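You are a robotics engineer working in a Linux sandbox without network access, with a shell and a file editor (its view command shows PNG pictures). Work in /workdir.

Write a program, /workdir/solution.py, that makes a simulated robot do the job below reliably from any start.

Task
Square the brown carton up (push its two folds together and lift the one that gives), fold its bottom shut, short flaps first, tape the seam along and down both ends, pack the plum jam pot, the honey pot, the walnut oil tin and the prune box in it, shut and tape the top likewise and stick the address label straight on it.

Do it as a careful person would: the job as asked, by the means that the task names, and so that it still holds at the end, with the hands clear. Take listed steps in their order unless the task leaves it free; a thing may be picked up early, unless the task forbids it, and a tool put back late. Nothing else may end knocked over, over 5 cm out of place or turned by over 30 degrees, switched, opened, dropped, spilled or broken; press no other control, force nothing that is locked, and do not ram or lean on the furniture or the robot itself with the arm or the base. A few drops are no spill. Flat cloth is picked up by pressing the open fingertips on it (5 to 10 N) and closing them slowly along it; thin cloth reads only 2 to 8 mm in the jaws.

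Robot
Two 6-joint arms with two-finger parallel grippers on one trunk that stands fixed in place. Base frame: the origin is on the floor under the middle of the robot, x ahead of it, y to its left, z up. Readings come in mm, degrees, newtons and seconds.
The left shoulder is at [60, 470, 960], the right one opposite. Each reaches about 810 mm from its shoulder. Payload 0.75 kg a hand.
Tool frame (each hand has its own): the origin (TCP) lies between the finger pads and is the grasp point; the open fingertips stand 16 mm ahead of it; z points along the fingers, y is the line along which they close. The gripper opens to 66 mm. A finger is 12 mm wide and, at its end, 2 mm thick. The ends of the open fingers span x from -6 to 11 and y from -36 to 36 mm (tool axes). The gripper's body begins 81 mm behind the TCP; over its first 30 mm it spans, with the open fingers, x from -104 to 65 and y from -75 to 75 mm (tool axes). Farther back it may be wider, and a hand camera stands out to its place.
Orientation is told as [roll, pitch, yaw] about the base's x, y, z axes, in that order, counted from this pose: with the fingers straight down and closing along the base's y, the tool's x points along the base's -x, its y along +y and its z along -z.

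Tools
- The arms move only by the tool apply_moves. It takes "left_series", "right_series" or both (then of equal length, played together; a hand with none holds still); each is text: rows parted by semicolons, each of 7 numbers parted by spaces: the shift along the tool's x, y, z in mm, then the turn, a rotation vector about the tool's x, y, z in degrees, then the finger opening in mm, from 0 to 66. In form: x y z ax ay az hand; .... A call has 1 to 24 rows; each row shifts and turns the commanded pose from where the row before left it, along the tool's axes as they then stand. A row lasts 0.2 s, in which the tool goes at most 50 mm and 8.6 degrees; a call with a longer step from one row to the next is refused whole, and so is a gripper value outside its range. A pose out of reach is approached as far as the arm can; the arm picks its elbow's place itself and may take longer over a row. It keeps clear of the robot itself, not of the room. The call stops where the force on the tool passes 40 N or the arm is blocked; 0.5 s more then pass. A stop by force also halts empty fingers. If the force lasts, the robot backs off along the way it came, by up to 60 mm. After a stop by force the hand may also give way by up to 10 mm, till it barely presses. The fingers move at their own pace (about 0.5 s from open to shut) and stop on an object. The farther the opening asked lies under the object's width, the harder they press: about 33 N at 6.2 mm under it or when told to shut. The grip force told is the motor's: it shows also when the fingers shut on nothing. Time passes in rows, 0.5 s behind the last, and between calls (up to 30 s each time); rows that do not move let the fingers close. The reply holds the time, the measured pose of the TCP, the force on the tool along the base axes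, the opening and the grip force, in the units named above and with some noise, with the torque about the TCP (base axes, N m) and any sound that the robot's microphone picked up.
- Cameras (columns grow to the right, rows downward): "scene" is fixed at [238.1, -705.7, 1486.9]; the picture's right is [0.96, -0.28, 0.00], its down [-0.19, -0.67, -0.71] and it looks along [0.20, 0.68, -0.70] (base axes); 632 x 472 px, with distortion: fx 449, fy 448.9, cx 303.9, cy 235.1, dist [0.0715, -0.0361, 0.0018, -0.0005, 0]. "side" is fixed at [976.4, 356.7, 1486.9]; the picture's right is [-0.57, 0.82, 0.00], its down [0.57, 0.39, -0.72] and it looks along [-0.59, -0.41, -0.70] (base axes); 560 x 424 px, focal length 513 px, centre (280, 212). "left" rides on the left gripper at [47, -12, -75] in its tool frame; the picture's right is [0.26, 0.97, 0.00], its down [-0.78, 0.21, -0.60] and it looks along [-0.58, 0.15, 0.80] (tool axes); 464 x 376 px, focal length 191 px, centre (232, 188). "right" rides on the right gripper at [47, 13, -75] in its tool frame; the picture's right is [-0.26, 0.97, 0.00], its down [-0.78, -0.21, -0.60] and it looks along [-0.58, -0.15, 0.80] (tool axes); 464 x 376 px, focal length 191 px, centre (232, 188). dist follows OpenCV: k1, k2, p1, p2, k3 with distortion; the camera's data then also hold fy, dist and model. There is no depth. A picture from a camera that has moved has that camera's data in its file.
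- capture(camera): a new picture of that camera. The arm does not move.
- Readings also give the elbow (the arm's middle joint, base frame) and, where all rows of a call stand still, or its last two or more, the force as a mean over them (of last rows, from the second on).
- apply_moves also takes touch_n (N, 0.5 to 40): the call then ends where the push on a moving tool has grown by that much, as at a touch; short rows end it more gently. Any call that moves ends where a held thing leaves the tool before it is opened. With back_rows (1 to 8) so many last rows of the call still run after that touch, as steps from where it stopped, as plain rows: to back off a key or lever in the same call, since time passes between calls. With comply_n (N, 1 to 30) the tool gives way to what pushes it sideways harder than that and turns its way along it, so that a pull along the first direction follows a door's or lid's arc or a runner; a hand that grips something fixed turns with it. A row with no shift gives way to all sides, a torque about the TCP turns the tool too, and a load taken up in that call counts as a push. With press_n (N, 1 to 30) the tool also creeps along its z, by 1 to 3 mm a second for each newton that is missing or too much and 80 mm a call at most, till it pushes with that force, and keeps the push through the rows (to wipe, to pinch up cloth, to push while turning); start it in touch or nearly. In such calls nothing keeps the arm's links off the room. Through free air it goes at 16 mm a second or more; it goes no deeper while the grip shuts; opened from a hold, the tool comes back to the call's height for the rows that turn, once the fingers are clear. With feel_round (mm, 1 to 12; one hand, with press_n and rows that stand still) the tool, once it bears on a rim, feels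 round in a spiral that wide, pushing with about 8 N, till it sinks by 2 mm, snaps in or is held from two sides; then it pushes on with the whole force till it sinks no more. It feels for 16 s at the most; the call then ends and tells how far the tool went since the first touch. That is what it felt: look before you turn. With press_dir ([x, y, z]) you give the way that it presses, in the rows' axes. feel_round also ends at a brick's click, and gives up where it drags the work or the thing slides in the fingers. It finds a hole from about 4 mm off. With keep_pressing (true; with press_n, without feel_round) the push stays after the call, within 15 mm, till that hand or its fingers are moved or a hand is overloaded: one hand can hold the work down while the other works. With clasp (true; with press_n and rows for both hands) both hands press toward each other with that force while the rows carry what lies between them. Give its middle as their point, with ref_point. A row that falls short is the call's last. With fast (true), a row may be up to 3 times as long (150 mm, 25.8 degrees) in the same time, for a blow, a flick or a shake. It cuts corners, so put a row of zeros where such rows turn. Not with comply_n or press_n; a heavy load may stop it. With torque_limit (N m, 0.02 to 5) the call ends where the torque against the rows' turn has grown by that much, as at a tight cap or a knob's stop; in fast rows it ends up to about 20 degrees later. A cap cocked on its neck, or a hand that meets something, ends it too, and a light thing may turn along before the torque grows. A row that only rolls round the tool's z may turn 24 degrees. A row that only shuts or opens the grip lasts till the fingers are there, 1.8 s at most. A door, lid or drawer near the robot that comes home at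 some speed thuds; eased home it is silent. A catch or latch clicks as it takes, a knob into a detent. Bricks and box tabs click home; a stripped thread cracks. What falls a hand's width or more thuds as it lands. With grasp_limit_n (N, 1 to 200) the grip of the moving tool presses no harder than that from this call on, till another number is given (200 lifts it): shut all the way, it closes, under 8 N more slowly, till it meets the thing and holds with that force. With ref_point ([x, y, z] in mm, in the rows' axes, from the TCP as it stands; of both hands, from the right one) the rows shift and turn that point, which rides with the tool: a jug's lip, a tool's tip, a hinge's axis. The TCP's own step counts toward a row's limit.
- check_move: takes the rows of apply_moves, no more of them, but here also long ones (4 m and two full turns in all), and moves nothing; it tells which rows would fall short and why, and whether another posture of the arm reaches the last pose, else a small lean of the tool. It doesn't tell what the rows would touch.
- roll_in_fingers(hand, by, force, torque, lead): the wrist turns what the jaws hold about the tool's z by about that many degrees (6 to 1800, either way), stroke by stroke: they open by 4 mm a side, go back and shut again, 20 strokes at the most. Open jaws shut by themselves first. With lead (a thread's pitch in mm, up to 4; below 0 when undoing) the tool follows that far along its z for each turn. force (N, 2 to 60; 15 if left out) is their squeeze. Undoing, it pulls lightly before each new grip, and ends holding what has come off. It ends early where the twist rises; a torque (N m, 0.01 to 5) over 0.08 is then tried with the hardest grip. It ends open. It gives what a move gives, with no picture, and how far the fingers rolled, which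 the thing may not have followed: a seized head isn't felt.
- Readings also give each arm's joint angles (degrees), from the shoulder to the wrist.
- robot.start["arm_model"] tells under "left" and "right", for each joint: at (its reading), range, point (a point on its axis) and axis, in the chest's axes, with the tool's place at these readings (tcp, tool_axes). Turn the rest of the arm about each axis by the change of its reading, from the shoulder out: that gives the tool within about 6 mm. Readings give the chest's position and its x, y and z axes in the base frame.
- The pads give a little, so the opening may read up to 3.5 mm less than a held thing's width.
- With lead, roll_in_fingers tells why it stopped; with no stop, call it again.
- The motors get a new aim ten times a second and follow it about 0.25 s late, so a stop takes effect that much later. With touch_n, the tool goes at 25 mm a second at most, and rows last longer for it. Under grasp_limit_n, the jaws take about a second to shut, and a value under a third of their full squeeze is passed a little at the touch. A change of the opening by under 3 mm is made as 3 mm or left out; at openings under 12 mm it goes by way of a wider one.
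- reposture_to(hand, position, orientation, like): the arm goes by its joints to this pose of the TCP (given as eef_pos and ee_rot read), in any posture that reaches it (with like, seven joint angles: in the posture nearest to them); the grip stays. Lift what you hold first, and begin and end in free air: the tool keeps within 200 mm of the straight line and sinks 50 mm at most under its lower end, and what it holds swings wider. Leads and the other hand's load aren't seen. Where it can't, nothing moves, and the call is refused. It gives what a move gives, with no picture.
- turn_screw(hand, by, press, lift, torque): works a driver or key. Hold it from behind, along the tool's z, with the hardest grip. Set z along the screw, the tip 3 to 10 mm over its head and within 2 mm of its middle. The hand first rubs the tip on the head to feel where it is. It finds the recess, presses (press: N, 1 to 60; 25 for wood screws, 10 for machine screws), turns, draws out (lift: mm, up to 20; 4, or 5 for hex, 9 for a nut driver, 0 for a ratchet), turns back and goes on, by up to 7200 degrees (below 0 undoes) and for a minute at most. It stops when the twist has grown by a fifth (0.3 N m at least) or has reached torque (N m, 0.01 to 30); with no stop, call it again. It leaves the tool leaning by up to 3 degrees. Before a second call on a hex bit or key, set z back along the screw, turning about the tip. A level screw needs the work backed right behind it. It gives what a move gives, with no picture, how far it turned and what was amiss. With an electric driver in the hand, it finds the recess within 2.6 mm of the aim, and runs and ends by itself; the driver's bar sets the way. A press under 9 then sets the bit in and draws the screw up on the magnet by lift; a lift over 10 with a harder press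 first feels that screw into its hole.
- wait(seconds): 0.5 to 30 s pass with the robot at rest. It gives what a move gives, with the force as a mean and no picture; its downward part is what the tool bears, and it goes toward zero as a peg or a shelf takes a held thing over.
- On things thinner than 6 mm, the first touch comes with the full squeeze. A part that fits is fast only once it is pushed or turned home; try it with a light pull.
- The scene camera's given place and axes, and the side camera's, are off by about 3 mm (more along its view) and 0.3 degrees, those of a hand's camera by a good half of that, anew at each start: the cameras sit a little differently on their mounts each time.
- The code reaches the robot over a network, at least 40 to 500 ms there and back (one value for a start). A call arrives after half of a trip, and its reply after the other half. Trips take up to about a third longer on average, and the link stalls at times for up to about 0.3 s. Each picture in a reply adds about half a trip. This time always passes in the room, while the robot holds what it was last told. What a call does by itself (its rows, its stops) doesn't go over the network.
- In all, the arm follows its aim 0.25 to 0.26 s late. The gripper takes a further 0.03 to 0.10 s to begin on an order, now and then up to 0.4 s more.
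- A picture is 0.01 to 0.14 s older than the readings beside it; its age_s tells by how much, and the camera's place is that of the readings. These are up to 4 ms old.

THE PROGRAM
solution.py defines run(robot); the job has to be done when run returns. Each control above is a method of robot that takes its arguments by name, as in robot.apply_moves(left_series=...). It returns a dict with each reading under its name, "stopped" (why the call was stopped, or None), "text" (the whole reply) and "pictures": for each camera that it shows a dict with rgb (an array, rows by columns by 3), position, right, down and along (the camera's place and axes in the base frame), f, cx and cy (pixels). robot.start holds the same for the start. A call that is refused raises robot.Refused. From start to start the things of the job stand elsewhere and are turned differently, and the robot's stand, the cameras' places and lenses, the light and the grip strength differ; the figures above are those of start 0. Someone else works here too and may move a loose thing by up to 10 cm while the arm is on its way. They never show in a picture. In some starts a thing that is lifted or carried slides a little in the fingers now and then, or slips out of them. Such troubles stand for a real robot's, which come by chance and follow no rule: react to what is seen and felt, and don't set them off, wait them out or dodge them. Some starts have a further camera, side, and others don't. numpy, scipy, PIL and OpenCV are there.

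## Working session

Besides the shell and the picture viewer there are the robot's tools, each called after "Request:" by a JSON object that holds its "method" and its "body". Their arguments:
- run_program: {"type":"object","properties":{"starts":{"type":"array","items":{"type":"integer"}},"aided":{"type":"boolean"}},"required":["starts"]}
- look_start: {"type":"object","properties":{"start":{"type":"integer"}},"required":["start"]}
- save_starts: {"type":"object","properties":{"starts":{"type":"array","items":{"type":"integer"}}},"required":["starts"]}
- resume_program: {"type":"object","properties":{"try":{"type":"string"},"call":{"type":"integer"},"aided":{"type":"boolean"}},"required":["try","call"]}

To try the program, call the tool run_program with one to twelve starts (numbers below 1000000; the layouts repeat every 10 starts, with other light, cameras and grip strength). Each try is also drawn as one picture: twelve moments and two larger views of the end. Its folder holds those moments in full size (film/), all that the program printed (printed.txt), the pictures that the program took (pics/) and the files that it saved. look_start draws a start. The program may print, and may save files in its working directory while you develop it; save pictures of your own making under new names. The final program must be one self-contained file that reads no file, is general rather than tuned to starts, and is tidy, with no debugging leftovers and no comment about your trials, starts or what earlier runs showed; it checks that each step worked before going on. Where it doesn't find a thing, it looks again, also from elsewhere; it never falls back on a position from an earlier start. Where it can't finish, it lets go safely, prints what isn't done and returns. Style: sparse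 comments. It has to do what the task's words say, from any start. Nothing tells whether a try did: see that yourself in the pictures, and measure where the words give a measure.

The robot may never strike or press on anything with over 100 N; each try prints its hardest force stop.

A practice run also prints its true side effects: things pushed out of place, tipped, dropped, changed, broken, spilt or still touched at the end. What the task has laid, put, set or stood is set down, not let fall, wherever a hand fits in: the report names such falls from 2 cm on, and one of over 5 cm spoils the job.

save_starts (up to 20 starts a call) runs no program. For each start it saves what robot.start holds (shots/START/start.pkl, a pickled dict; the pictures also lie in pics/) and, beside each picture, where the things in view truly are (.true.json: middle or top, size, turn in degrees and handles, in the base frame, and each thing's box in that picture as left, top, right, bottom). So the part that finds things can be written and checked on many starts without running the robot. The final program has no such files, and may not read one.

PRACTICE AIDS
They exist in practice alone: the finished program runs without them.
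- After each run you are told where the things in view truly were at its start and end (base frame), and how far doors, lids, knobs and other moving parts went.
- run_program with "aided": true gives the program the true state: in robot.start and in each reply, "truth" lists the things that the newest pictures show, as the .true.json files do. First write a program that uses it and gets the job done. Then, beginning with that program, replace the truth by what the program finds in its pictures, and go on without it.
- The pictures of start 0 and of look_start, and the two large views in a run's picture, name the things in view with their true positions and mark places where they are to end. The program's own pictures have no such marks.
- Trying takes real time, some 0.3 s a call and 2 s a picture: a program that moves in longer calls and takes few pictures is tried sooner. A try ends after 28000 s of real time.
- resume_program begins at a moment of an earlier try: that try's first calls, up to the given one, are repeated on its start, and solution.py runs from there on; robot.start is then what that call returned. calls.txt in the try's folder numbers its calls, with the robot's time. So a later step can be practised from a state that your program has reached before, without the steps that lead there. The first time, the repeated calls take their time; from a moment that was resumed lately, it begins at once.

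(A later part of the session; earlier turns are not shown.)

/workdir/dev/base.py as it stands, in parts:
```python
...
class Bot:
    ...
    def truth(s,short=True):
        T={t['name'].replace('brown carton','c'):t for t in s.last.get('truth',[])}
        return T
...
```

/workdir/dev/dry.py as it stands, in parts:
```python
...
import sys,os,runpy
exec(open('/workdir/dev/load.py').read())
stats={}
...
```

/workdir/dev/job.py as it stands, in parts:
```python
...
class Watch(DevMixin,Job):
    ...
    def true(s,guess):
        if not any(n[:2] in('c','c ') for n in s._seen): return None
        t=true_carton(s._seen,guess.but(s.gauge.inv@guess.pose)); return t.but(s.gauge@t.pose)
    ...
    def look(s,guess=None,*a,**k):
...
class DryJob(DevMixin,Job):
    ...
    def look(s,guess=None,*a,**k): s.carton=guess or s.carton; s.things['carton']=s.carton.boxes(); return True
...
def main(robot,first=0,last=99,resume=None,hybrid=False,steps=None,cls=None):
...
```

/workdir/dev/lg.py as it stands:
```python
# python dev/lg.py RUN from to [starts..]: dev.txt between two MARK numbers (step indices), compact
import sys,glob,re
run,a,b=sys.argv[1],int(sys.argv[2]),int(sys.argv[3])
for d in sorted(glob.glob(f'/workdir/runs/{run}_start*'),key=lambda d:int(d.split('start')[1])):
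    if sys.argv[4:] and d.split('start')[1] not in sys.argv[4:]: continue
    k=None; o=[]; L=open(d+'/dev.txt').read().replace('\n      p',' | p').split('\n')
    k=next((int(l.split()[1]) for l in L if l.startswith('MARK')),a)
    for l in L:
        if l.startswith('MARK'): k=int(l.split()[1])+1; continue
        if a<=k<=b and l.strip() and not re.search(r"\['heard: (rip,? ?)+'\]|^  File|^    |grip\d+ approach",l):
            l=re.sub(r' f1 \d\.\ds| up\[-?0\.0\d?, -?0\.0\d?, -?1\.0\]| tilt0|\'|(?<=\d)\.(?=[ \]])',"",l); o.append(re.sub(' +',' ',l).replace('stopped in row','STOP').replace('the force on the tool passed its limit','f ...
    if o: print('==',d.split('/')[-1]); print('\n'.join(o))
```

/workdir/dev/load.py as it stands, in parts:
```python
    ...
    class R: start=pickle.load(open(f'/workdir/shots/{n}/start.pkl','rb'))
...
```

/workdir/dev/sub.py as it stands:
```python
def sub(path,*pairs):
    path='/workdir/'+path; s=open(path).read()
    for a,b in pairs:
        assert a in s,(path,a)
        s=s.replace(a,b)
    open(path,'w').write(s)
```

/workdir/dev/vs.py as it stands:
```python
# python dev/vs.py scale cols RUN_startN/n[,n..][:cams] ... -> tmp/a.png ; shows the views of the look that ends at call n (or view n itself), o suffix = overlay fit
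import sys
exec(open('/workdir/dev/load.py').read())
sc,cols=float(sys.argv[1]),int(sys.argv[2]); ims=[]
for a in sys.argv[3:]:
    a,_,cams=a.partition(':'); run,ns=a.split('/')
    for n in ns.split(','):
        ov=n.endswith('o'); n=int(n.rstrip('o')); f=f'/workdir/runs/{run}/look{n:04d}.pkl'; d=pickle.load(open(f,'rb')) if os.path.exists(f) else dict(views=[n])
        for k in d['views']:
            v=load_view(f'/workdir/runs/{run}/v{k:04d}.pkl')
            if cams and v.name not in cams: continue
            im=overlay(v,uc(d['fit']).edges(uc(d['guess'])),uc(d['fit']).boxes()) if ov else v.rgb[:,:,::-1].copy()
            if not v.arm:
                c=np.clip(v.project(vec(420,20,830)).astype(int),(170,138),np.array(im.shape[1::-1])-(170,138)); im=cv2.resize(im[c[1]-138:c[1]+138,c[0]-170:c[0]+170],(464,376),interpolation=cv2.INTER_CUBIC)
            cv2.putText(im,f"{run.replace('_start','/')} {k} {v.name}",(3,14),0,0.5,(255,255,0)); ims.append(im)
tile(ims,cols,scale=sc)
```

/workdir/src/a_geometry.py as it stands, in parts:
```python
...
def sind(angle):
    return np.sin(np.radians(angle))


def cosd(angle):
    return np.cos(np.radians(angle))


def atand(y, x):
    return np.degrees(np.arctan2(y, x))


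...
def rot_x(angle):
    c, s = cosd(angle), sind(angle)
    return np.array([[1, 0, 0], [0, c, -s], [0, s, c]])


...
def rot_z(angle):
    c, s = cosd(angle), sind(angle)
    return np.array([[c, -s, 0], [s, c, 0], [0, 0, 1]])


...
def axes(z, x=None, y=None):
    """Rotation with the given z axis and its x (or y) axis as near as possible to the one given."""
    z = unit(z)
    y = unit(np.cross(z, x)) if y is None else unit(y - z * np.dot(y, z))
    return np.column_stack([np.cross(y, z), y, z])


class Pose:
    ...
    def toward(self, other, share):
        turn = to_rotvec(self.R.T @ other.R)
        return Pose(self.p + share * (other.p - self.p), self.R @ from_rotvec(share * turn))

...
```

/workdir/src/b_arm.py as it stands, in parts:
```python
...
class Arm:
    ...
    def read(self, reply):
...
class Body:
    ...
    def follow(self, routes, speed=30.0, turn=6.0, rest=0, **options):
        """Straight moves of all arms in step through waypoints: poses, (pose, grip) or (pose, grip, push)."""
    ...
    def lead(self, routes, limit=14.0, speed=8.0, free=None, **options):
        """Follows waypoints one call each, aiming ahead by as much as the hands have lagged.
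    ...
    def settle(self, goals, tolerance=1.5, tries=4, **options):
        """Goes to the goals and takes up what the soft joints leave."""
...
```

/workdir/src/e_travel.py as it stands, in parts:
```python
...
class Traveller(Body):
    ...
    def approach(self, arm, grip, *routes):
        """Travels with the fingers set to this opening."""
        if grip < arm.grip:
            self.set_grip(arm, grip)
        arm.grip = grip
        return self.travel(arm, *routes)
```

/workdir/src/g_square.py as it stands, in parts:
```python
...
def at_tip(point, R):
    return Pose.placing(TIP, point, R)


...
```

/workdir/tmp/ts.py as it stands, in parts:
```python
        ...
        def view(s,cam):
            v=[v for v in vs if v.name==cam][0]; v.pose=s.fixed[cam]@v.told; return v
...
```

```bash
cd /workdir && cat runs/082_start5/dev.txt | cut -c1-200
```

```text
L404 ? q0.56 n93 f1 0.3s err[0.8, 0.4, 0.1] yaw-0.8 tilt0 sh1.4 {'rb': -5} worst7 
      p[369.5  44.3 866.4] az45.3 up[-0.0, -0.0, -1.0] sh88 fb=90 bb=90 lb=90 rb=90
T26 f1 F10 tw0 on  410 [370.  45. 867.] 46 | [113.   6. -18.] tilt26 tw-2 | [-114.   -3.  -14.] tilt27 tw2
                 up  411 [369.  46. 889.] 47 | [113.   5. -18.] tilt27 tw-2 | [-114.   -4.  -13.] tilt25 tw2
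   moved 412 [419. -27. 883.] 86 | [113.   4. -18.] tilt27 tw-1 | [-113.   -4.  -14.] tilt25 tw-0
                 off 413 [418. -28. 866.] 87 | [127.   4. -12.] tilt26 tw-2 | [-132.   -5.  -13.] tilt27 tw1
T14 f1 F8 tw0 on  418 [422. -28. 870.] 87 | [113.  -4. -13.] tilt15 tw-0 | [-114.   -2.  -13.] tilt14 tw0
                 up  419 [421. -28. 891.] 87 | [113.  -5. -13.] tilt13 tw0 | [-114.   -2.  -13.] tilt15 tw-1
                 off 420 [419. -27. 866.] 88 | [129.  -3. -13.] tilt14 tw-1 | [-126.   -6.  -12.] tilt14 tw-0
T14 f1 F16 tw0 on  425 [423. -28. 869.] 88 | [112.  -3. -14.] tilt16 tw-1 | [-113.   -3.  -13.] tilt13 tw1
                 up  426 [422. -28. 891.] 87 | [112.  -3. -14.] tilt12 tw0 | [-113.   -3.  -14.] tilt15 tw-0
                 off 427 [421. -27. 866.] 89 | [129.  -1. -13.] tilt14 tw-1 | [-127.   -8.  -13.] tilt14 tw0
T22 f1 F8 tw0 on  432 [422. -26. 867.] 90 | [113.   2. -16.] tilt22 tw-1 | [-113.   -3.  -16.] tilt22 tw1
                 up  433 [422. -26. 889.] 90 | [112.   3. -16.] tilt21 tw-1 | [-114.   -4.  -16.] tilt23 tw1
                 off 434 [421. -26. 866.] 90 | [128.   1. -13.] tilt23 tw-2 | [-129.   -7.  -12.] tilt22 tw1
T22 f1 F16 tw0 on  439 [422. -26. 867.] 92 | [112.   2. -15.] tilt22 tw-1 | [-113.   -4.  -15.] tilt22 tw1
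                 up  440 [422. -25. 889.] 92 | [112.   2. -15.] tilt20 tw-1 | [-113.   -4.  -16.] tilt24 tw1
                 off 441 [420. -25. 866.] 92 | [128.   1. -14.] tilt23 tw-2 | [-130.   -7.  -12.] tilt22 tw1
T29 f1 F8 tw0 on  446 [424. -24. 868.] 92 | [113.  -2. -16.] tilt30 tw0 | [-114.   -5.  -14.] tilt29 tw-0
                 up  447 [424. -24. 888.] 93 | [113.  -2. -16.] tilt31 tw-2 | [-114.   -6.  -13.] tilt28 tw1
                 off 448 [422. -25. 866.] 93 | [130.  -2. -13.] tilt29 tw-2 | [-130.   -7.  -12.] tilt30 tw0
T29 f1 F16 tw0 on  453 [428. -24. 867.] 95 | [112.  -2. -16.] tilt29 tw-1 | [-113.   -7.  -18.] tilt29 tw1
                 up  454 [426. -24. 887.] 95 | [113.  -2. -16.] tilt29 tw-1 | [-113.   -7.  -19.] tilt29 tw1
                 off 455 [424. -24. 866.] 95 | [129.  -1. -14.] tilt30 tw-2 | [-131.   -9.  -12.] tilt30 tw1
T36 f1 F8 tw0 on  460 [426. -23. 868.] 96 | [113.  -2. -13.] tilt37 tw-1 | [-114.   -2.  -14.] tilt36 tw0
                 up  461 [425. -23. 889.] 95 | [113.  -2. -14.] tilt36 tw-0 | [-114.   -3.  -14.] tilt37 tw-0
                 off 462 [424. -23. 866.] 96 | [129.  -0. -13.] tilt36 tw-1 | [-130.   -4.  -12.] tilt36 tw-0
T36 f1 F16 tw0 on  467 [425. -22. 867.] 96 | [113.  -1. -15.] tilt37 tw-0 | [-114.   -0.  -16.] tilt36 tw0
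                 up  468 [423. -23. 888.] 95 | [112.  -2. -16.] tilt34 tw-0 | [-114.   -0.  -16.] tilt38 tw-1
                 off 469 [424. -23. 866.] 96 | [130.  -1. -13.] tilt36 tw-1 | [-130.   -4.  -13.] tilt36 tw-0
T29 f1 F10 tw7 on  474 [430. -22. 866.] 98 | [113.   0. -16.] tilt30 tw5 | [-113.  -10.  -16.] tilt29 tw-5
                 up  475 [431. -20. 881.] 101 | [113.   1. -16.] tilt28 tw4 | [-113.  -19.  -28.] tilt31 tw0
                 off 476 [429. -22. 866.] 100 | [130.   3. -13.] tilt29 tw3 | [-129.  -19.  -12.] tilt29 tw-4
T29 f1 F10 tw-7 on  481 [432. -21. 867.] 99 | [113.  -4. -16.] tilt30 tw-6 | [-114.   -1.  -15.] tilt29 tw5
                 up  482 [431. -20. 883.] 99 | [113.  -4. -16.] tilt28 tw-5 | [-114.    1.  -23.] tilt31 tw5
                 off 483 [430. -20. 866.] 98 | [128. -10. -13.] tilt30 tw-6 | [-131.    1.  -12.] tilt29 tw5
T14 f-1 F8 tw0 on  493 [434. -20. 870.] 98 | [113.  -2. -12.] tilt13 tw0 | [-113.   -2.  -16.] tilt16 tw0
                 up  494 [431. -20. 888.] 98 | [113.  -2. -13.] tilt13 tw-0 | [-114.   -2.  -16.] tilt16 tw0
                 off 495 [431. -20. 866.] 99 | [129.  -0. -13.] tilt15 tw-1 | [-128.   -7.  -10.] tilt14 tw1
T14 f-1 F16 tw0 on  500 [433. -19. 868.] 100 | [113.  -1. -14.] tilt14 tw-0 | [-113.   -1.  -15.] tilt14 tw0
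                 up  501 [430. -20. 888.] 100 | [112.  -1. -15.] tilt14 tw-1 | [-113.   -1.  -15.] tilt14 tw0
                 off 502 [430. -20. 866.] 100 | [129.  -1. -12.] tilt14 tw-1 | [-129.   -7.   -9.] tilt15 tw0
T22 f-1 F8 tw0 on  507 [430. -20. 866.] 101 | [113.   5. -18.] tilt22 tw-1 | [-113.   -2.  -16.] tilt22 tw1
                 up  508 [429. -20. 866.] 103 | [113.   6. -37.] tilt22 tw-2 | [-113.   -2.  -39.] tilt22 tw2
                 off 509 [429. -20. 866.] 102 | [128.   3. -14.] tilt23 tw-2 | [-130.   -7.   -9.] tilt22 tw1
T22 f-1 F16 tw0 on  514 [430. -18. 866.] 104 | [112.   4. -17.] tilt22 tw-1 | [-113.   -4.  -17.] tilt22 tw2
                 up  515 [426. -19. 886.] 104 | [112.   4. -17.] tilt21 tw-2 | [-113.   -4.  -18.] tilt23 tw1
                 off 516 [426. -19. 866.] 104 | [128.   5. -14.] tilt22 tw-2 | [-131.   -5.   -8.] tilt23 tw1
T29 f-1 F8 tw0 on  521 [428. -18. 867.] 105 | [113.  -1. -16.] tilt30 tw-1 | [-114.   -5.  -16.] tilt30 tw0
                 up  522 [428. -18. 887.] 105 | [113.  -1. -15.] tilt29 tw-1 | [-114.   -5.  -17.] tilt30 tw1
                 off 523 [426. -19. 866.] 105 | [129.   0. -14.] tilt29 tw-1 | [-130.   -7.   -8.] tilt30 tw0
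T29 f-1 F16 tw0 on  528 [429. -17. 867.] 106 | [113.  -0. -16.] tilt30 tw-1 | [-113.   -6.  -16.] tilt28 tw2
                 up  529 [427. -18. 866.] 107 | [113.   1. -36.] tilt29 tw-2 | [-113.   -7.  -35.] tilt29 tw2
                 off 530 [428. -18. 866.] 107 | [129.   1. -13.] tilt30 tw-2 | [-130.  -13.   -6.] tilt30 tw1
T36 f-1 F8 tw0 on  535 [428. -17. 867.] 107 | [113.  -0. -16.] tilt37 tw-0 | [-114.   -0.  -16.] tilt36 tw1
                 up  536 [425. -18. 885.] 107 | [113.   0. -16.] tilt36 tw-1 | [-114.   -0.  -16.] tilt37 tw-1
                 off 537 [427. -17. 866.] 107 | [130.  -2. -14.] tilt37 tw-0 | [-130.   -5.   -8.] tilt36 tw-1
T36 f-1 F16 tw0 on  542 [428. -17. 867.] 108 | [113.  -0. -16.] tilt37 tw-0 | [-114.   -2.  -16.] tilt36 tw-0
                 up  543 [427. -17. 887.] 108 | [113.  -0. -16.] tilt38 tw-2 | [-113.   -2.  -16.] tilt34 tw1
                 off 544 [426. -17. 866.] 108 | [130.  -0. -14.] tilt36 tw-1 | [-130.   -6.   -7.] tilt36 tw-0
T29 f-1 F10 tw7 on  549 [435. -14. 867.] 113 | [113.   3. -15.] tilt30 tw3 | [-113.  -18.  -17.] tilt29 tw-2
                 up  550 [431. -15. 884.] 112 | [113.   3. -19.] tilt28 tw4 | [-113.  -18.  -18.] tilt30 tw-2
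                 off 551 [431. -16. 866.] 112 | [129.   4. -13.] tilt30 tw2 | [-127.  -20.  -10.] tilt29 tw-4
T29 f-1 F10 tw-7 on  556 [432. -14. 867.] 112 | [113.  -2. -15.] tilt30 tw-7 | [-114.   -0.  -17.] tilt29 tw6
                 up  557 [431. -14. 878.] 111 | [113.  -2. -27.] tilt28 tw-5 | [-114.    2.  -26.] tilt31 tw5
                 off 558 [430. -15. 866.] 111 | [129.  -6. -13.] tilt30 tw-6 | [-129.    2.  -11.] tilt30 tw5
MARK 4 turning the carton over real402 cpu6 558
```

```bash
cd /workdir && for n in 0 1 3 4 5 6 7 9; do echo "== $n"; grep "^H" runs/079_start$n/dev.txt | sed -E 's/ +/ /g; s/^H([0-9]+) ([a-z_]+:[0-9]+).*TRUE (\[[^]]*\]) (\[[^]]*\]).*/\1 \3 \4/' | cut -c1-60 | tr '\n' ';'; echo; done; cat runs/079_start5/printed.txt | tail -5; ls runs/079_start5 | grep -v pkl
```

```text
== 0
348 [179.9 33.8 -2. ] [ 5.6 -41.8 -2.1];364 [182.1 33.6 0.1] [ -4.5 -40.6 2.3];372 [181.8 33.2 -1.3] [ -0.5 -40.8 0.5];384 [183.4 32.3 -1.6] [ -1.2 -40.7 -1.8];387 [183.2 33.4 -1.7] [ -0.6 -40.6 -2.5];
== 1
344 [181. 34.4 3.1] [ -4.1 -49.9 1.6];359 [183.3 34.4 3. ] [ 0. -50.8 0.6];367 [184.4 34.3 3. ] [ 0.9 -50.7 0.6];379 [184.7 34.1 2.5] [ -0.5 -50.5 -2.1];382 [184.5 34.2 2.5] [ -0.3 -50.5 -2.4];
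== 3
346 [178.1 33.8 -2.4] [ -0.8 -42.3 0.9];362 [180.6 34.6 -2.1] [ -3.9 -42.4 2.4];370 [182.2 34.4 -3.7] [ 0.9 -42.6 0.4];382 [182.9 33.4 -4.9] [ -0.9 -42.9 -1.8];385 [182.4 33.5 -4.3] [ -0.7 -43. -1.4];705 [179.4 34.4 0. ] [ -8. -40.2 3.9];721 [181.2 34.3 -0.8] [ -1. -42.1 1.3];729 [181.8 34.4 -2.2] [ 1.3 -41.9 0.3];741 [183.9 33.3 -2.8] [ -1.5 -42.1 -1.5];744 [182.6 33.8 -2.2] [ -1.2 -42.3 -2.2];
== 4
343 [182.7 34.7 1.1] [ 0.4 -44. -0.1];359 [183.6 34.9 1.5] [ 2.2 -44.9 0.5];367 [184.1 34.4 1.8] [ 0.9 -44.6 1. ];379 [183.5 33.4 1.2] [ -0.2 -44.3 -1. ];382 [183.3 33. 2.1] [ -0.1 -44.1 -1.1];703 [186.5 35.2 -3.3] [ 1.1 -40.6 -0.4];719 [189. 34.8 -2.1] [ -2. -40. 2.6];727 [189.1 34.3 -2.6] [ 0.7 -40.2 0.7];739 [189. 32.5 -3. ] [ -0.2 -40.2 -2.6];742 [188.6 33.5 -2.3] [ -1.6 -40.7 -2.8];
== 5
345 [186.5 33. -0.5] [ 2.6 -34.7 -1.3];360 [187. 32.9 0.6] [ -1.5 -34.6 1.3];368 [188. 33.4 0.5] [ -0.5 -34.2 1.1];380 [188.6 32.8 1.3] [ -0.4 -33.8 -1.1];383 [188. 33. 1.1] [ -0.4 -34.1 -1.9];
== 6
349 [183.6 34.5 4.2] [ -4. -40.6 1.5];364 [184.3 33.1 4.7] [ -1.1 -41.1 2. ];372 [184.2 34.8 3.4] [ 0.1 -40.7 1. ];384 [184.4 34.1 3.8] [ -0.6 -40.6 -1.7];387 [184. 35.4 3.8] [ -0.2 -41. -1.2];704 [182.8 33.4 -0.1] [ -0.3 -39.4 0.1];720 [184. 33.8 1. ] [ -1.6 -39.9 1.5];728 [183.6 34.6 0.3] [ 0.4 -39.8 1.1];
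== 7
353 [180.6 32.6 -0.3] [ -3.8 -33. 1.5];368 [181.8 32.8 -1. ] [ -1.4 -32.8 1.7];376 [181.8 32.8 -1.8] [ 0.6 -33.4 0.5];388 [183.9 33.8 -1.7] [ -0.4 -33.2 -1.8];391 [183.6 32.8 -2.3] [ -0.7 -33.3 -1.7];
== 9
352 [182.8 31.7 -1.9] [ 1.6 -41.4 -1.2];367 [183.2 31.6 -1.8] [ 3.1 -42.5 -0.2];375 [183.3 33.1 -1.3] [ 0.2 -42.4 0.6];387 [184.7 32.4 -1.3] [ -0.6 -42.2 -1.2];390 [184.3 33.2 -0.6] [ -0.4 -42.1 -1.4];710 [182.7 31.5 -3.9] [ -2.6 -41. 1.3];725 [183.7 32.5 -3.3] [ -0.6 -42.3 1.4];733 [183.1 32.8 -4. ] [ 0.8 -42.2 0.4];745 [184.3 33.2 -4.1] [ -0.4 -42.8 -2.3];748 [183.5 32.7 -3.2] [ -0.6 -42.9 -2.2];
FAILED packing at 422: Failure('the right arm finds no way to [391.  55. 957.]')
calls.txt
dev.txt
film
film.png
pics
printed.txt
solution.py
```

```bash
cd /workdir
cat > solution.py <<'EOF'
exec(open('/workdir/dev/load.py').read())
class Mix:
    def rep(s,tag):
        if type(s.robot).__name__=='Fake': return
        s._seen={n:t for n,t in s.truth.items()}; t=s.true(s.carton); s.carton=t or s.carton; o=[]
        for a in s.arms:
            f=t.pose.inv@(a.pose@TIP); z=t.pose.R.T@a.pose.R[:,2]; y=t.pose.R.T@a.pose.R[:,1]
            o.append(f"{f.round()} tilt{atand(z[2],abs(z[0])):.0f} tw{atand(z[1],abs(z[0])):.0f} r{atand(y[1],-y[2]):.0f}")
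        print(tag,s.n,t.pose.p.round(),round(t.pose.yaw),t.pose.R[:,2].round(2).tolist(),'|',' | '.join(o))
    def clasping(self, place, roll, tilt, out=0.0, force=12.0):
        frame = place @ Pose(R=rot_x(180 - roll)); half=self.w/2+2
        height = 20 - half * np.sign(tilt) * (1 - cosd(tilt))
        return {arm: (at_tip(frame @ vec(sign * (113.5 + half * sind(abs(tilt)) + out), 0, height),
                             frame.R @ axes(vec(-sign * cosd(tilt), 0, sind(tilt)), y=-Z)),
                      self.w, -sign * force * frame.R[:, 0]) for arm, sign in zip(self.arms, (1, -1))}
    def turn_over(self):
        self.w=16
        together = lambda steps: {arm: [step[arm] for step in steps] for arm in self.arms}
        go=lambda steps,speed=14,**k:self.follow({arm: [(pose + arm.lag, *rest) for pose, *rest in route] for arm, route in together(steps).items()}, speed=speed,**k)
        here = lambda: Pose((*self.carton.pose.p[:2],866.4),rot_z(self.carton.pose.yaw))
        aloft=Pose((420,-25,925),rot_z(85)); land=Pose((415,-25,792.4),rot_z(66))
        def air(roll): return aloft-aloft.R@rot_x(180-roll)@(20*Z)
        rolling=lambda:[self.clasping(air(k),k,0) for k in range(0,181,15)]
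        lift=lambda H:[self.clasping(H+20*Z,0,20),self.clasping((H+30*Z).toward(air(0),0.5),0,8),self.clasping(air(0),0,0)]
        down=lambda:[self.clasping(land+60*Z,180,-6),self.clasping(land+25*Z,180,-13),self.clasping(land+8*Z,180,-14)]
        for arm in (self.right, self.left):
            self.approach(arm, self.w, [step[arm][0] for step in (self.clasping(here() + 45 * Z, 0,20, 24), *lift(here()),*rolling(),*down())])
        self.look(); self.view('scene')
        H=here()
        self.lead(together([self.clasping(H + 15 * Z, 0, 20, 16, 0)]), speed=15)
        self.settle({arm: pose for arm, (pose, *_) in self.clasping(H, 0, 20, 8).items()}, tolerance=2.5)
        self.lead(together([self.clasping(H, 0, 20, 0, force) for force in (2, 12)])); self.rep('on')
        go(lift(H)); self.rep('aloft')
        for w in (16,16,0,0,30):
            self.w=w
            go(rolling()); self.rep(f'w{w} rolled')
            go(down()); self.rep('  down')
            go([self.clasping(land-3*Z,180,-14)],speed=6,rest=1); self.rep('  landed')
            go(down()[::-1]+rolling()[-1:]); self.rep('  up')
            go(rolling()[::-1]); self.rep('  back')
        self.w=16
        go(rolling()+down()); go([self.clasping(land-3*Z,180,-14)],speed=6,rest=1); self.rep('  landed')
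        goal=STATIONS[TOP]+52.4*Z
        go([self.clasping(land-3*Z,180,-34),self.clasping(goal-3*Z,180,-34)]); self.rep('  station')
        go([self.clasping(goal-3*Z,180,-34,0,0),self.clasping(goal,180,-34,18,0)],speed=6); self.rep('  off')
        go([self.clasping(goal+70*Z,180,-34,30,0)]); self.rep('  away')
class W(Mix,Watch): pass
class DryJob(Mix,DryJob): pass
def run(robot): main(robot,4,4,resume=('079_start5',393),cls=W)
EOF
python dev/dry.py 5 -a | tail -8
```

```text
step               calls  q2 L,R  margin   |q4|   gap  furniture
turn_over           11    49  116    7   42   64   12  227   78    0 <<
<lambda>            42    49  119    8   26   77   22  227   78    5 
dry ok 53 calls
```

```bash
cd /workdir && STEP=turn_over python dev/dry.py 5 2>&1 | head -12;  STEP='<lambda>' python dev/dry.py 5 2>&1 | awk '$11<15' | head
```

```text
   line 27   54  116   17   62   64   16  446   78   77 [648.1 294.1 834.3] [359.4 -82.4 970.4]
   line 27   54  117   17   61   64   12  442   78   77 [648.1 294.1 834.3] [345.  -65.1 981.6]
   line 27   54  122   17   56   64   12  413   78   77 [648.1 294.1 834.3] [ 257.4   -7.8 1042.7]
   line 27   54  123   17   55   64   16  411   78   77 [648.1 294.1 834.3] [ 243.4   -4.8 1051.3]
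   line 27   54  136   17   42   64   48  472   78   11 [648.1 294.1 834.3] [267.3 -52.3 892. ]
   line 27   54  136   17   42   64   48  472   78   11 [648.1 294.1 834.3] [267.3 -52.3 892. ]
   line 27   49  136   10   42  105   48  275   78   11 [465.3 148.2 892. ] [267.3 -52.3 892. ]
   line 30   50  134    8   44  103   52  259   78    0 [459.7 142.6 862. ] [273.  -46.6 862. ]
   line 31   52  132    7   43  101   53  243   78    0 [454.1 136.9 847. ] [278.6 -41.  847. ]
   line 32   54  131    8   43  100   52  227   78    0 [448.5 131.2 847. ] [284.2 -35.3 847. ]
   line 32   54  131    8   43  100   52  227   78    0 [448.5 131.2 847. ] [284.2 -35.3 847. ]
step               calls  q2 L,R  margin   |q4|   gap  furniture
   line 19   54  130    9   44   87   33  227   78    5 [470.3 121.8 811.1] [323.7 -65.8 811.1]
   line 19   51  134    8   44   89   34  263   78    8 [481.4 136.  814.1] [312.6 -80.  814.1]
step               calls  q2 L,R  margin   |q4|   gap  furniture
turn_over           11    49  116    7   42   64   12  227   78    0 <<
dry ok 53 calls
```

```bash
cd /workdir && python - <<'EOF'
import sys; sys.path.insert(0,'dev')
from sub import sub
sub('solution.py',("lift=lambda H:[self.clasping(H+20*Z,0,20),self.clasping((H+30*Z).toward(air(0),0.5),0,8),self.clasping(air(0),0,0)]",
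"lift=lambda H:[self.clasping(H+3*Z,0,34),self.clasping(land+77*Z,0,30),self.clasping(land+77*Z,0,10),self.clasping(air(0),0,0)]"),
("45 * Z, 0,20, 24","45 * Z, 0,34, 24"),("15 * Z, 0, 20, 16","15 * Z, 0, 34, 16"),("H, 0, 20, 8","H, 0, 34, 8"),("H, 0, 20, 0,","H, 0, 34, 0,"))
EOF
python dev/dry.py 5 -a | tail -4
```

```text
step               calls  q2 L,R  margin   |q4|   gap  furniture
turn_over           11    52  116   15   41   64   12  227   78    0 <<
<lambda>            42    49  119    8   26   77   22  227   78    5 
dry ok 53 calls
```

Request:
{"method": "resume_program", "body": {"try": "079_start5", "call": 393, "aided": true}}

```text
start 5: the program ran to its end; ended at 750 s after 58 calls; force stops 0; side effects: none; picture: runs/083_start5/film.png
truly, at the start (base frame, mm): brown carton middle [432.0, 32.0, 742.0], turned -95.0 degrees; plum jam pot middle [418.0, 238.0, 771.0], turned 26.0 degrees; brown carton inside top [387.0, 36.0, 818.0], turned -95.0 degrees; honey pot middle [361.0, 328.0, 771.0], turned -90.0 degrees; walnut oil tin middle [554.0, 285.0, 770.0], turned -103.0 degrees; prune box middle [463.0, 385.0, 760.0], turned 128.0 degrees; address label middle [432.0, -349.0, 815.0], turned -84.0 degrees; brown carton back bottom flap middle [330.0, -109.0, 751.0], turned to 0.0 degrees (shut 90.0, open 0.0); brown carton back wall middle [418.0, -117.0, 751.0], turned to 178.0 degrees (shut 90.0, open 0.0); brown carton front bottom flap middle [343.0, 40.0, 742.0], turned to 0.0 degrees (shut 90.0, open 0.0); brown carton right bottom flap middle [330.0, -145.0, 744.0], turned to -0.0 degrees (shut 90.0, open 0.0); brown carton left bottom flap middle [350.0, 75.0, 748.0], turned to 0.0 degrees (shut 90.0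, open 0.0); brown carton right wall middle [415.0, -152.0, 744.0], turned to 2.0 degrees (shut 90.0, open 0.0); brown carton left wall middle [435.0, 67.0, 748.0], turned to 2.0 degrees (shut 90.0, open 0.0); brown carton back top flap middle [507.0, -125.0, 751.0], turned to 0.0 degrees (shut 90.0, open 0.0); brown carton front top flap middle [520.0, 24.0, 742.0], turned to 0.0 degrees (shut 90.0, open 0.0)
truly, at the end (base frame, mm): brown carton middle [463.0, -15.0, 792.0], turned -129.0 degrees; plum jam pot middle [418.0, 238.0, 771.0], turned 26.0 degrees; honey pot middle [361.0, 328.0, 771.0], turned -90.0 degrees; walnut oil tin middle [554.0, 285.0, 770.0], turned -103.0 degrees; prune box middle [463.0, 385.0, 760.0], turned 128.0 degrees; address label middle [432.0, -349.0, 815.0], turned -84.0 degrees; brown carton left top flap middle [473.0, 118.0, 878.0], turned to -0.6 degrees (shut 90.0, open 0.0); brown carton right top flap middle [332.0, -56.0, 878.0], turned to 0.6 degrees (shut 90.0, open 0.0); brown carton left wall middle [472.0, 118.0, 793.0], turned to 88.0 degrees (shut 90.0, open 0.0); brown carton right wall middle [331.0, -55.0, 793.0], turned to 88.0 degrees (shut 90.0, open 0.0); brown carton left bottom flap middle [449.0, 88.0, 746.0], turned to 89.7 degrees (shut 90.0, open 0.0); brown carton front top flap middle [463.0, -15.0, 881.0], turned to 1.2 degrees (shut 90.0, open 0.0); brown carton back top flap middle [342.0, 77.0, 882.0], turned to 1.2 degrees (shut 90.0, open 0.0); brown carton back wall middle [341.0, 78.0, 794.0], turned to 92.0 degrees (shut 90.0, open 0.0); brown carton front bottom flap middle [433.0, 9.0, 742.0], turned to 89.7 degrees (shut 90.0, open 0.0); brown carton back bottom flap middle [370.0,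 54.0, 742.0], turned to 89.5 degrees (shut 90.0, open 0.0)
truly, parts that move: brown carton back bottom flap turns from 90 (shut) to 0 (open) degrees: 0 at the start, 0 to 90.3 on the way, 89.5 at the end; brown carton back wall turns from 90 (shut) to 0 (open) degrees: 178 at the start, 91.8 to 178 on the way, 92 at the end; brown carton front bottom flap turns from 90 (shut) to 0 (open) degrees: 0 at the start, 0 to 90.3 on the way, 89.7 at the end; brown carton right bottom flap turns from 90 (shut) to 0 (open) degrees: -0 at the start, -0 to 90 on the way, 89.7 at the end; brown carton left bottom flap turns from 90 (shut) to 0 (open) degrees: 0 at the start, 0 to 90 on the way, 89.7 at the end; brown carton right wall turns from 90 (shut) to 0 (open) degrees: 2 at the start, 2 to 88.2 on the way, 88 at the end; brown carton left wall turns from 90 (shut) to 0 (open) degrees: 2 at the start, 2 to 88.2 on the way, 88 at the end; brown carton back top flap turns from 90 (shut) to 0 (open) degrees: 0 at the start, 0 to 1.9 on the way, 1.2 at the end
all done
```

```bash
cd /workdir && cat runs/083_start5/dev.txt | cut -c1-200
```

```text
L404 ? q0.55 n86 f1 0.3s err[0.2, 0.9, 0.1] yaw-0.4 tilt0 sh0.6 {'rb': -4} worst6 
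      p[369.5  44.3 866.4] az45.3 up[-0.0, -0.0, -1.0] sh88 fb=90 bb=90 lb=90 rb=90
on 409 [370.  45. 867.] 46 [0.01, 0.0, -1.0] | [118.   1.  20.] tilt33 tw-1 r0 | [-119.   -2.   19.] tilt35 tw0 r1
aloft 410 [425. -22. 943.] 85 [-0.01, 0.01, -1.0] | [112.  -0.  20.] tilt0 tw-0 r-1 | [-113.   -6.   16.] tilt1 tw-0 r0
w16 rolled 412 [414. -24. 901.] 84 [0.02, 0.02, 1.0] | [112.  -1.  19.] tilt-2 tw-1 r0 | [-113.   -6.   17.] tilt1 tw2 r-0
  down 413 [410. -24. 799.] 66 [0.02, 0.02, 1.0] | [115.  -2.  19.] tilt-16 tw0 r1 | [-116.   -6.   17.] tilt-13 tw-1 r-1
  landed 414 [411. -24. 792.] 66 [0.0, 0.0, 1.0] | [114.  -2.  20.] tilt-14 tw-0 r0 | [-116.   -6.   17.] tilt-14 tw-0 r-0
  up 415 [415. -21. 902.] 83 [0.0, 0.01, 1.0] | [112.  -2.  19.] tilt-1 tw-2 r0 | [-113.   -6.   17.] tilt0 tw3 r0
  back 417 [421. -22. 940.] 86 [0.0, 0.01, -1.0] | [112.   0.  21.] tilt0 tw-1 r0 | [-114.   -5.   17.] tilt1 tw0 r0
w16 rolled 419 [415. -24. 902.] 83 [0.01, 0.02, 1.0] | [112.  -1.  20.] tilt-2 tw-1 r1 | [-114.   -6.   18.] tilt1 tw2 r-0
  down 420 [410. -23. 799.] 66 [0.01, 0.02, 1.0] | [115.  -2.  20.] tilt-15 tw0 r1 | [-115.   -5.   18.] tilt-13 tw0 r-1
  landed 421 [412. -23. 792.] 66 [0.0, -0.0, 1.0] | [115.  -2.  20.] tilt-14 tw-0 r0 | [-115.   -5.   18.] tilt-14 tw1 r-0
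  up 422 [416. -21. 903.] 83 [-0.0, 0.0, 1.0] | [112.  -1.  20.] tilt-1 tw-2 r1 | [-114.   -5.   17.] tilt-0 tw3 r0
  back 424 [422. -22. 939.] 86 [0.0, 0.01, -1.0] | [112.   1.  20.] tilt0 tw-0 r1 | [-114.   -5.   17.] tilt1 tw-0 r0
w0 rolled 426 [416. -23. 901.] 84 [0.01, -0.05, 1.0] | [112.  -1.  12.] tilt2 tw-1 r1 | [-114.   -5.   25.] tilt-3 tw1 r-0
  down 427 [413. -22. 800.] 66 [-0.02, -0.04, 1.0] | [112.  -2.  12.] tilt-11 tw0 r1 | [-114.   -5.   25.] tilt-17 tw0 r-1
  landed 428 [414. -20. 793.] 66 [-0.0, -0.01, 1.0] | [112.  -1.  12.] tilt-14 tw-0 r1 | [-113.   -6.   25.] tilt-13 tw1 r-1
  up 429 [416. -20. 903.] 83 [-0.01, -0.06, 1.0] | [112.  -1.  12.] tilt3 tw-2 r1 | [-113.   -5.   25.] tilt-4 tw2 r0
  back 431 [421. -21. 939.] 86 [0.0, -0.04, -1.0] | [112.   1.  13.] tilt3 tw-0 r1 | [-114.   -5.   24.] tilt-2 tw-0 r0
w0 rolled 433 [416. -23. 900.] 84 [0.0, -0.05, 1.0] | [112.   0.  12.] tilt2 tw-1 r1 | [-114.   -5.   25.] tilt-3 tw1 r-0
  down 434 [412. -22. 799.] 66 [-0.03, -0.05, 1.0] | [113.  -1.  12.] tilt-10 tw0 r1 | [-113.   -5.   25.] tilt-17 tw0 r-1
  landed 435 [414. -20. 793.] 66 [0.0, -0.01, 1.0] | [113.  -1.  12.] tilt-14 tw-0 r1 | [-114.   -5.   24.] tilt-13 tw0 r-1
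  up 436 [417. -20. 904.] 83 [-0.01, -0.07, 1.0] | [112.  -1.  12.] tilt3 tw-2 r1 | [-113.   -5.   23.] tilt-4 tw3 r0
  back 438 [421. -21. 938.] 85 [0.0, -0.03, -1.0] | [112.   2.  13.] tilt2 tw0 r1 | [-113.   -5.   23.] tilt-1 tw-0 r0
w30 rolled 440 [414. -24. 892.] 83 [0.01, -0.01, 1.0] | [112.  -0.  26.] tilt-0 tw-1 r1 | [-113.  -10.   32.] tilt-1 tw1 r-1
  down 441 [410. -19. 793.] 64 [0.01, -0.0, 1.0] | [116.  -1.  27.] tilt-14 tw-2 r1 | [-117.  -15.   32.] tilt-13 tw1 r-2
  landed 442 [412. -19. 793.] 63 [0.0, -0.0, 1.0] | [116.  -1.  25.] tilt-13 tw-3 r1 | [-116.  -15.   30.] tilt-11 tw2 r-3
  up 443 [414. -20. 891.] 81 [0.01, -0.01, 1.0] | [113.  -1.  26.] tilt-0 tw-4 r1 | [-113.  -14.   31.] tilt-1 tw4 r-1
  back 445 [427. -23. 950.] 88 [-0.01, 0.0, -1.0] | [112.   1.  28.] tilt0 tw-3 r0 | [-113.  -14.   30.] tilt0 tw3 r-1
  landed 448 [413. -22. 793.] 64 [0.01, -0.0, 1.0] | [115.  -2.  30.] tilt-12 tw-3 r1 | [-115.  -15.   24.] tilt-12 tw1 r-1
  station 449 [397.  33. 793.] 52 [-0.01, 0.0, 1.0] | [118.  -2.  17.] tilt-33 tw0 r2 | [-119.  -12.   17.] tilt-33 tw-1 r-0
  off 450 [395.  33. 793.] 51 [0.01, -0.01, 1.0] | [133.   1.  18.] tilt-34 tw0 r1 | [-139.   -8.   17.] tilt-34 tw-0 r-2
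  away 451 [395.  33. 793.] 51 [0.01, -0.01, 1.0] | [145.   1.  86.] tilt-34 tw1 r1 | [-152.   -7.   85.] tilt-34 tw0 r-1
MARK 4 turning the carton over real380 cpu5 451
```

```bash
cd /workdir
grep -h "^S\|MOVED\|FAILED" runs/079_start8/dev.txt runs/079_start3/dev.txt | cut -c1-150; for n in 0 1 2 4 5 6 7 9; do echo "== $n"; grep -h "UNSEEN\|MOVED\|FAILED" runs/079_start$n/dev.txt | cut -c1-150; done; python dev/lg.py 079 0 0 8 3
```

```text
S331 find:116 tape gun [652.8  80.  769. ] 88 err[2.2, -2.0, 0.0] yaw0.4 0.1s
S336 close_in:130 tape gun UNSEEN 0.2s
S339 find:116 tape gun [651.3  81.2 769. ] 88 err[0.7, -0.8, 0.0] yaw0.1 0.0s
S342 close_in:130 tape gun UNSEEN 0.2s
S345 find:116 tape gun [652.   80.3 769. ] 88 err[1.4, -1.7, 0.0] yaw0.2 0.0s
S348 close_in:130 tape gun UNSEEN 0.2s
S351 find:116 tape gun [651.6  80.  769. ] 88 err[1.0, -2.0, 0.0] yaw0.1 0.0s
S354 close_in:130 tape gun UNSEEN 0.2s
S357 find:116 tape gun [652.   79.6 769. ] 88 err[1.4, -2.4, 0.0] yaw0.2 0.0s
FAILED taping the bottom at 357: Failure('the tape gun does not stay in sight')   File "/workdir/dev/job.py", line 97, in main
S325 find:116 tape gun UNSEEN 0.3s
S328 find:116 tape gun [633.  63. 769.] 89 err[2.2, -0.3, 0.0] yaw0.0 0.0s
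S334 close_in:130 tape gun [632.6  62.1 769. ] 89 err[1.9, -1.2, 0.0] yaw-0.0 0.0s
   MOVED 395 red tape gun [547.0, 228.0, 1096.0] [659.0, 211.0, 769.0] 0
S395 return_gun:84 tape gun [625.9  58.4 769. ] 94 err[2.9, -1.4, 0.0] yaw0.5 0.0s
S477 close_in:130 plum jam pot [414.5 250.6 740. ] 0 err[0.7, 0.4, 0.0] yaw0.0 0.0s
   MOVED 498 plum jam pot [428.0, 14.0, 947.0] [429.0, 14.0, 775.0] 0
S505 close_in:130 honey pot [390.5 359.7 740. ] 0 err[-1.7, 0.2, 0.0] yaw0.0 0.0s
   MOVED 526 honey pot [363.0, 69.0, 951.0] [364.0, 72.0, 774.0] 0
S533 close_in:130 walnut oil tin [514.3 244.8 740. ] 55 err[-0.4, 0.9, 0.0] yaw0.1 0.0s
   MOVED 555 walnut oil tin [440.0, 92.0, 949.0] [439.0, 93.0, 777.0] 0
S562 close_in:130 prune box [506.1 339.1 740. ] 144 err[0.1, 0.1, 0.0] yaw0.5 0.0s
   MOVED 584 prune box [351.0, -8.0, 937.0] [351.0, -8.0, 767.0] 0
S688 find:116 tape gun [624.   57.9 769. ] 94 err[0.9, -1.9, 0.0] yaw0.5 0.0s
S693 close_in:130 tape gun [625.7  58.5 769. ] 93 err[2.6, -1.3, 0.0] yaw0.0 0.0s
   MOVED 753 red tape gun [555.0, 234.0, 1022.0] [663.0, 209.0, 769.0] 0
S753 return_gun:84 tape gun [633.4  56.1 769. ] 96 err[1.7, -0.7, 0.0] yaw0.3 0.0s
S757 find:116 label [ 408.3 -345.7  815. ] -1 err[-0.5, -0.9, 0.0] yaw0.0 0.0s
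S763 close_in:130 label [ 408.6 -347.1  815. ] -1 err[-0.1, -2.3, 0.0] yaw-0.0 0.0s
   MOVED 804 address label [412.0, 22.0, 930.0] [417.0, 19.0, 845.0] 0
== 0
S326 find:116 tape gun UNSEEN 0.2s
   MOVED 396 red tape gun [553.0, 226.0, 1098.0] [680.0, 213.0, 769.0] 0
FAILED packing at 427: Failure('the right arm finds no way to [ 316.  -59. 1004.]')   File "/workdir/dev/job.py", line 97, in main
== 1
   MOVED 391 red tape gun [549.0, 229.0, 1095.0] [670.0, 216.0, 769.0] 0
   MOVED 414 walnut oil tin [534.0, 261.0, 770.0] [555.0, 304.0, 770.0] 0
FAILED packing at 418: Failure('the left arm finds no way to [563. 103. 819.]')   File "/workdir/dev/job.py", line 97, in main
== 2
FAILED taping the bottom at 340: Failure('the left arm finds no way to [ 256.  -97. 1033.]')   File "/workdir/dev/job.py", line 97, in main
== 4
   MOVED 391 red tape gun [540.0, 226.0, 1099.0] [672.0, 211.0, 769.0] 0
   MOVED 414 walnut oil tin [539.0, 235.0, 770.0] [545.0, 248.0, 770.0] 0
   MOVED 494 plum jam pot [425.0, 1.0, 946.0] [426.0, 0.0, 775.0] 0
   MOVED 522 honey pot [364.0, 55.0, 947.0] [361.0, 56.0, 774.0] 0
   MOVED 553 walnut oil tin [437.0, 76.0, 944.0] [437.0, 79.0, 777.0] 0
   MOVED 582 prune box [349.0, -21.0, 938.0] [350.0, -21.0, 767.0] 0
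   MOVED 751 red tape gun [560.0, 213.0, 1022.0] [657.0, 209.0, 769.0] 0
   MOVED 798 address label [411.0, 3.0, 930.0] [415.0, 0.0, 846.0] 0
== 5
   MOVED 392 red tape gun [550.0, 226.0, 1099.0] [680.0, 222.0, 769.0] 0
   MOVED 416 plum jam pot [418.0, 238.0, 771.0] [415.0, 246.0, 771.0] 0
FAILED packing at 422: Failure('the right arm finds no way to [391.  55. 957.]')   File "/workdir/dev/job.py", line 97, in main
== 6
S333 find:116 tape gun UNSEEN 0.2s
   MOVED 396 red tape gun [557.0, 217.0, 1098.0] [676.0, 228.0, 769.0] 0
   MOVED 500 plum jam pot [428.0, 10.0, 957.0] [436.0, 11.0, 775.0] 0
   MOVED 528 honey pot [373.0, 73.0, 957.0] [379.0, 75.0, 774.0] 0
   MOVED 557 walnut oil tin [451.0, 84.0, 956.0] [437.0, 63.0, 777.0] 0
   MOVED 586 prune box [334.0, -33.0, 948.0] [341.0, -30.0, 767.0] 0
FAILED taping the top at 728: Failure('the right hand cannot reach [333. -27. 905.]')   File "/workdir/dev/job.py", line 97, in main
== 7
S336 close_in:130 tape gun UNSEEN 0.2s
   MOVED 401 red tape gun [544.0, 231.0, 1097.0] [667.0, 220.0, 769.0] 0
   MOVED 503 plum jam pot [377.0, -88.0, 943.0] [378.0, -84.0, 776.0] 4
   MOVED 532 honey pot [307.0, -51.0, 947.0] [307.0, -48.0, 774.0] 0
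   MOVED 564 plum jam pot [376.0, -85.0, 776.0] [371.0, -107.0, 774.0] 0
   MOVED 564 walnut oil tin [378.0, -27.0, 945.0] [373.0, -27.0, 777.0] 0
   MOVED 596 plum jam pot [371.0, -107.0, 774.0] [359.0, -93.0, 774.0] 0
   MOVED 596 honey pot [307.0, -48.0, 774.0] [285.0, -45.0, 774.0] 0
   MOVED 596 walnut oil tin [373.0, -27.0, 777.0] [349.0, -27.0, 777.0] 0
   MOVED 596 prune box [296.0, -132.0, 933.0] [304.0, -98.0, 788.0] 97
FAILED taping the top at 709: Failure('the left arm finds no way to [ 196. -238.  974.]')   File "/workdir/dev/job.py", line 97, in main
== 9
S332 find:116 tape gun UNSEEN 0.2s
   MOVED 400 red tape gun [550.0, 235.0, 1097.0] [670.0, 215.0, 769.0] 0
   MOVED 505 plum jam pot [440.0, 19.0, 956.0] [442.0, 18.0, 774.0] 0
   MOVED 533 honey pot [370.0, 61.0, 956.0] [371.0, 66.0, 774.0] 0
   MOVED 562 walnut oil tin [441.0, 91.0, 954.0] [443.0, 96.0, 777.0] 0
   MOVED 591 prune box [368.0, -18.0, 946.0] [371.0, -14.0, 767.0] 0
   MOVED 757 red tape gun [539.0, 248.0, 1022.0] [670.0, 216.0, 769.0] 0
   MOVED 804 address label [432.0, 22.0, 932.0] [432.0, 21.0, 845.0] 0
== 079_start3
align scene [ -4.1 -11 -0.4 5.4] q0.82 n240 True
align side [-9 -3.5 -0.3 0.4] q0.73 n139 True
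gauge [ 3.4 -5.6 -0.8] cpu15
 plum jam pot [413.8 249.9 740 ] 0 err[-0.0, -0.3, 0.0] yaw0.0
 honey pot [392.4 359.3 740 ] 0 err[0.1, -0.2, 0.0] yaw0.0
 walnut oil tin [511.4 242.5 740 ] 54 err[-0.3, 0.7, 0.0] yaw-0.3
 prune box [506.2 339 740 ] 143 err[0.2, 0.1, 0.0] yaw-0.3
 tape gun [632.1 62.4 769 ] 89 err[1.3, -0.8, 0.0] yaw-0.1
 label [ 408.7 -344.9 815 ] -1 err[-0.0, -0.1, 0.0] yaw-0.1
 carton q0.74 err[-0.3, -0.2, 0.1] yaw-0.1 sh-0.0 worst1 p[475.8 -45.7 746.3] az89.2 up[1.0, -0.01, 0.0] sh2 
== 079_start8
align scene [-9.3 6 0.2 0.4] q0.80 n252 True
align side [-8.2 4.4 -0 6.1] q0.84 n284 True
gauge [4.8 1.7 0.1] cpu15
 plum jam pot [379 250.3 740 ] 0 err[0.5, -0.3, 0.0] yaw0.0
 honey pot [383.5 347.8 740 ] 0 err[0.0, -0.8, 0.0] yaw0.0
 walnut oil tin [473.2 250.8 740 ] 126 err[-0.3, 0.1, 0.0] yaw1.0
 prune box [580.6 295.4 740 ] 107 err[0.1, 1.6, 0.0] yaw0.3
 tape gun [651.6 81 769 ] 87 err[1.0, -1.0, 0.0] yaw-0.2
 label [ 522.8 -337.3 815 ] -17 err[-0.3, -0.0, 0.0] yaw-0.4
 carton q0.73 err[-0.1, -0.8, 0.1] yaw-0.0 sh0.0 worst1 p[416.6 -39.9 746.3] az90.4 up[1.0, 0.01, 0.0] sh2 
```

```bash
cd /workdir && python dev/vs.py 0.8 4 079_start8/331,336,342 079_start7/336 079_start3/325,334 079_start0/326 079_start9/332
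```

```text
(no output)
```

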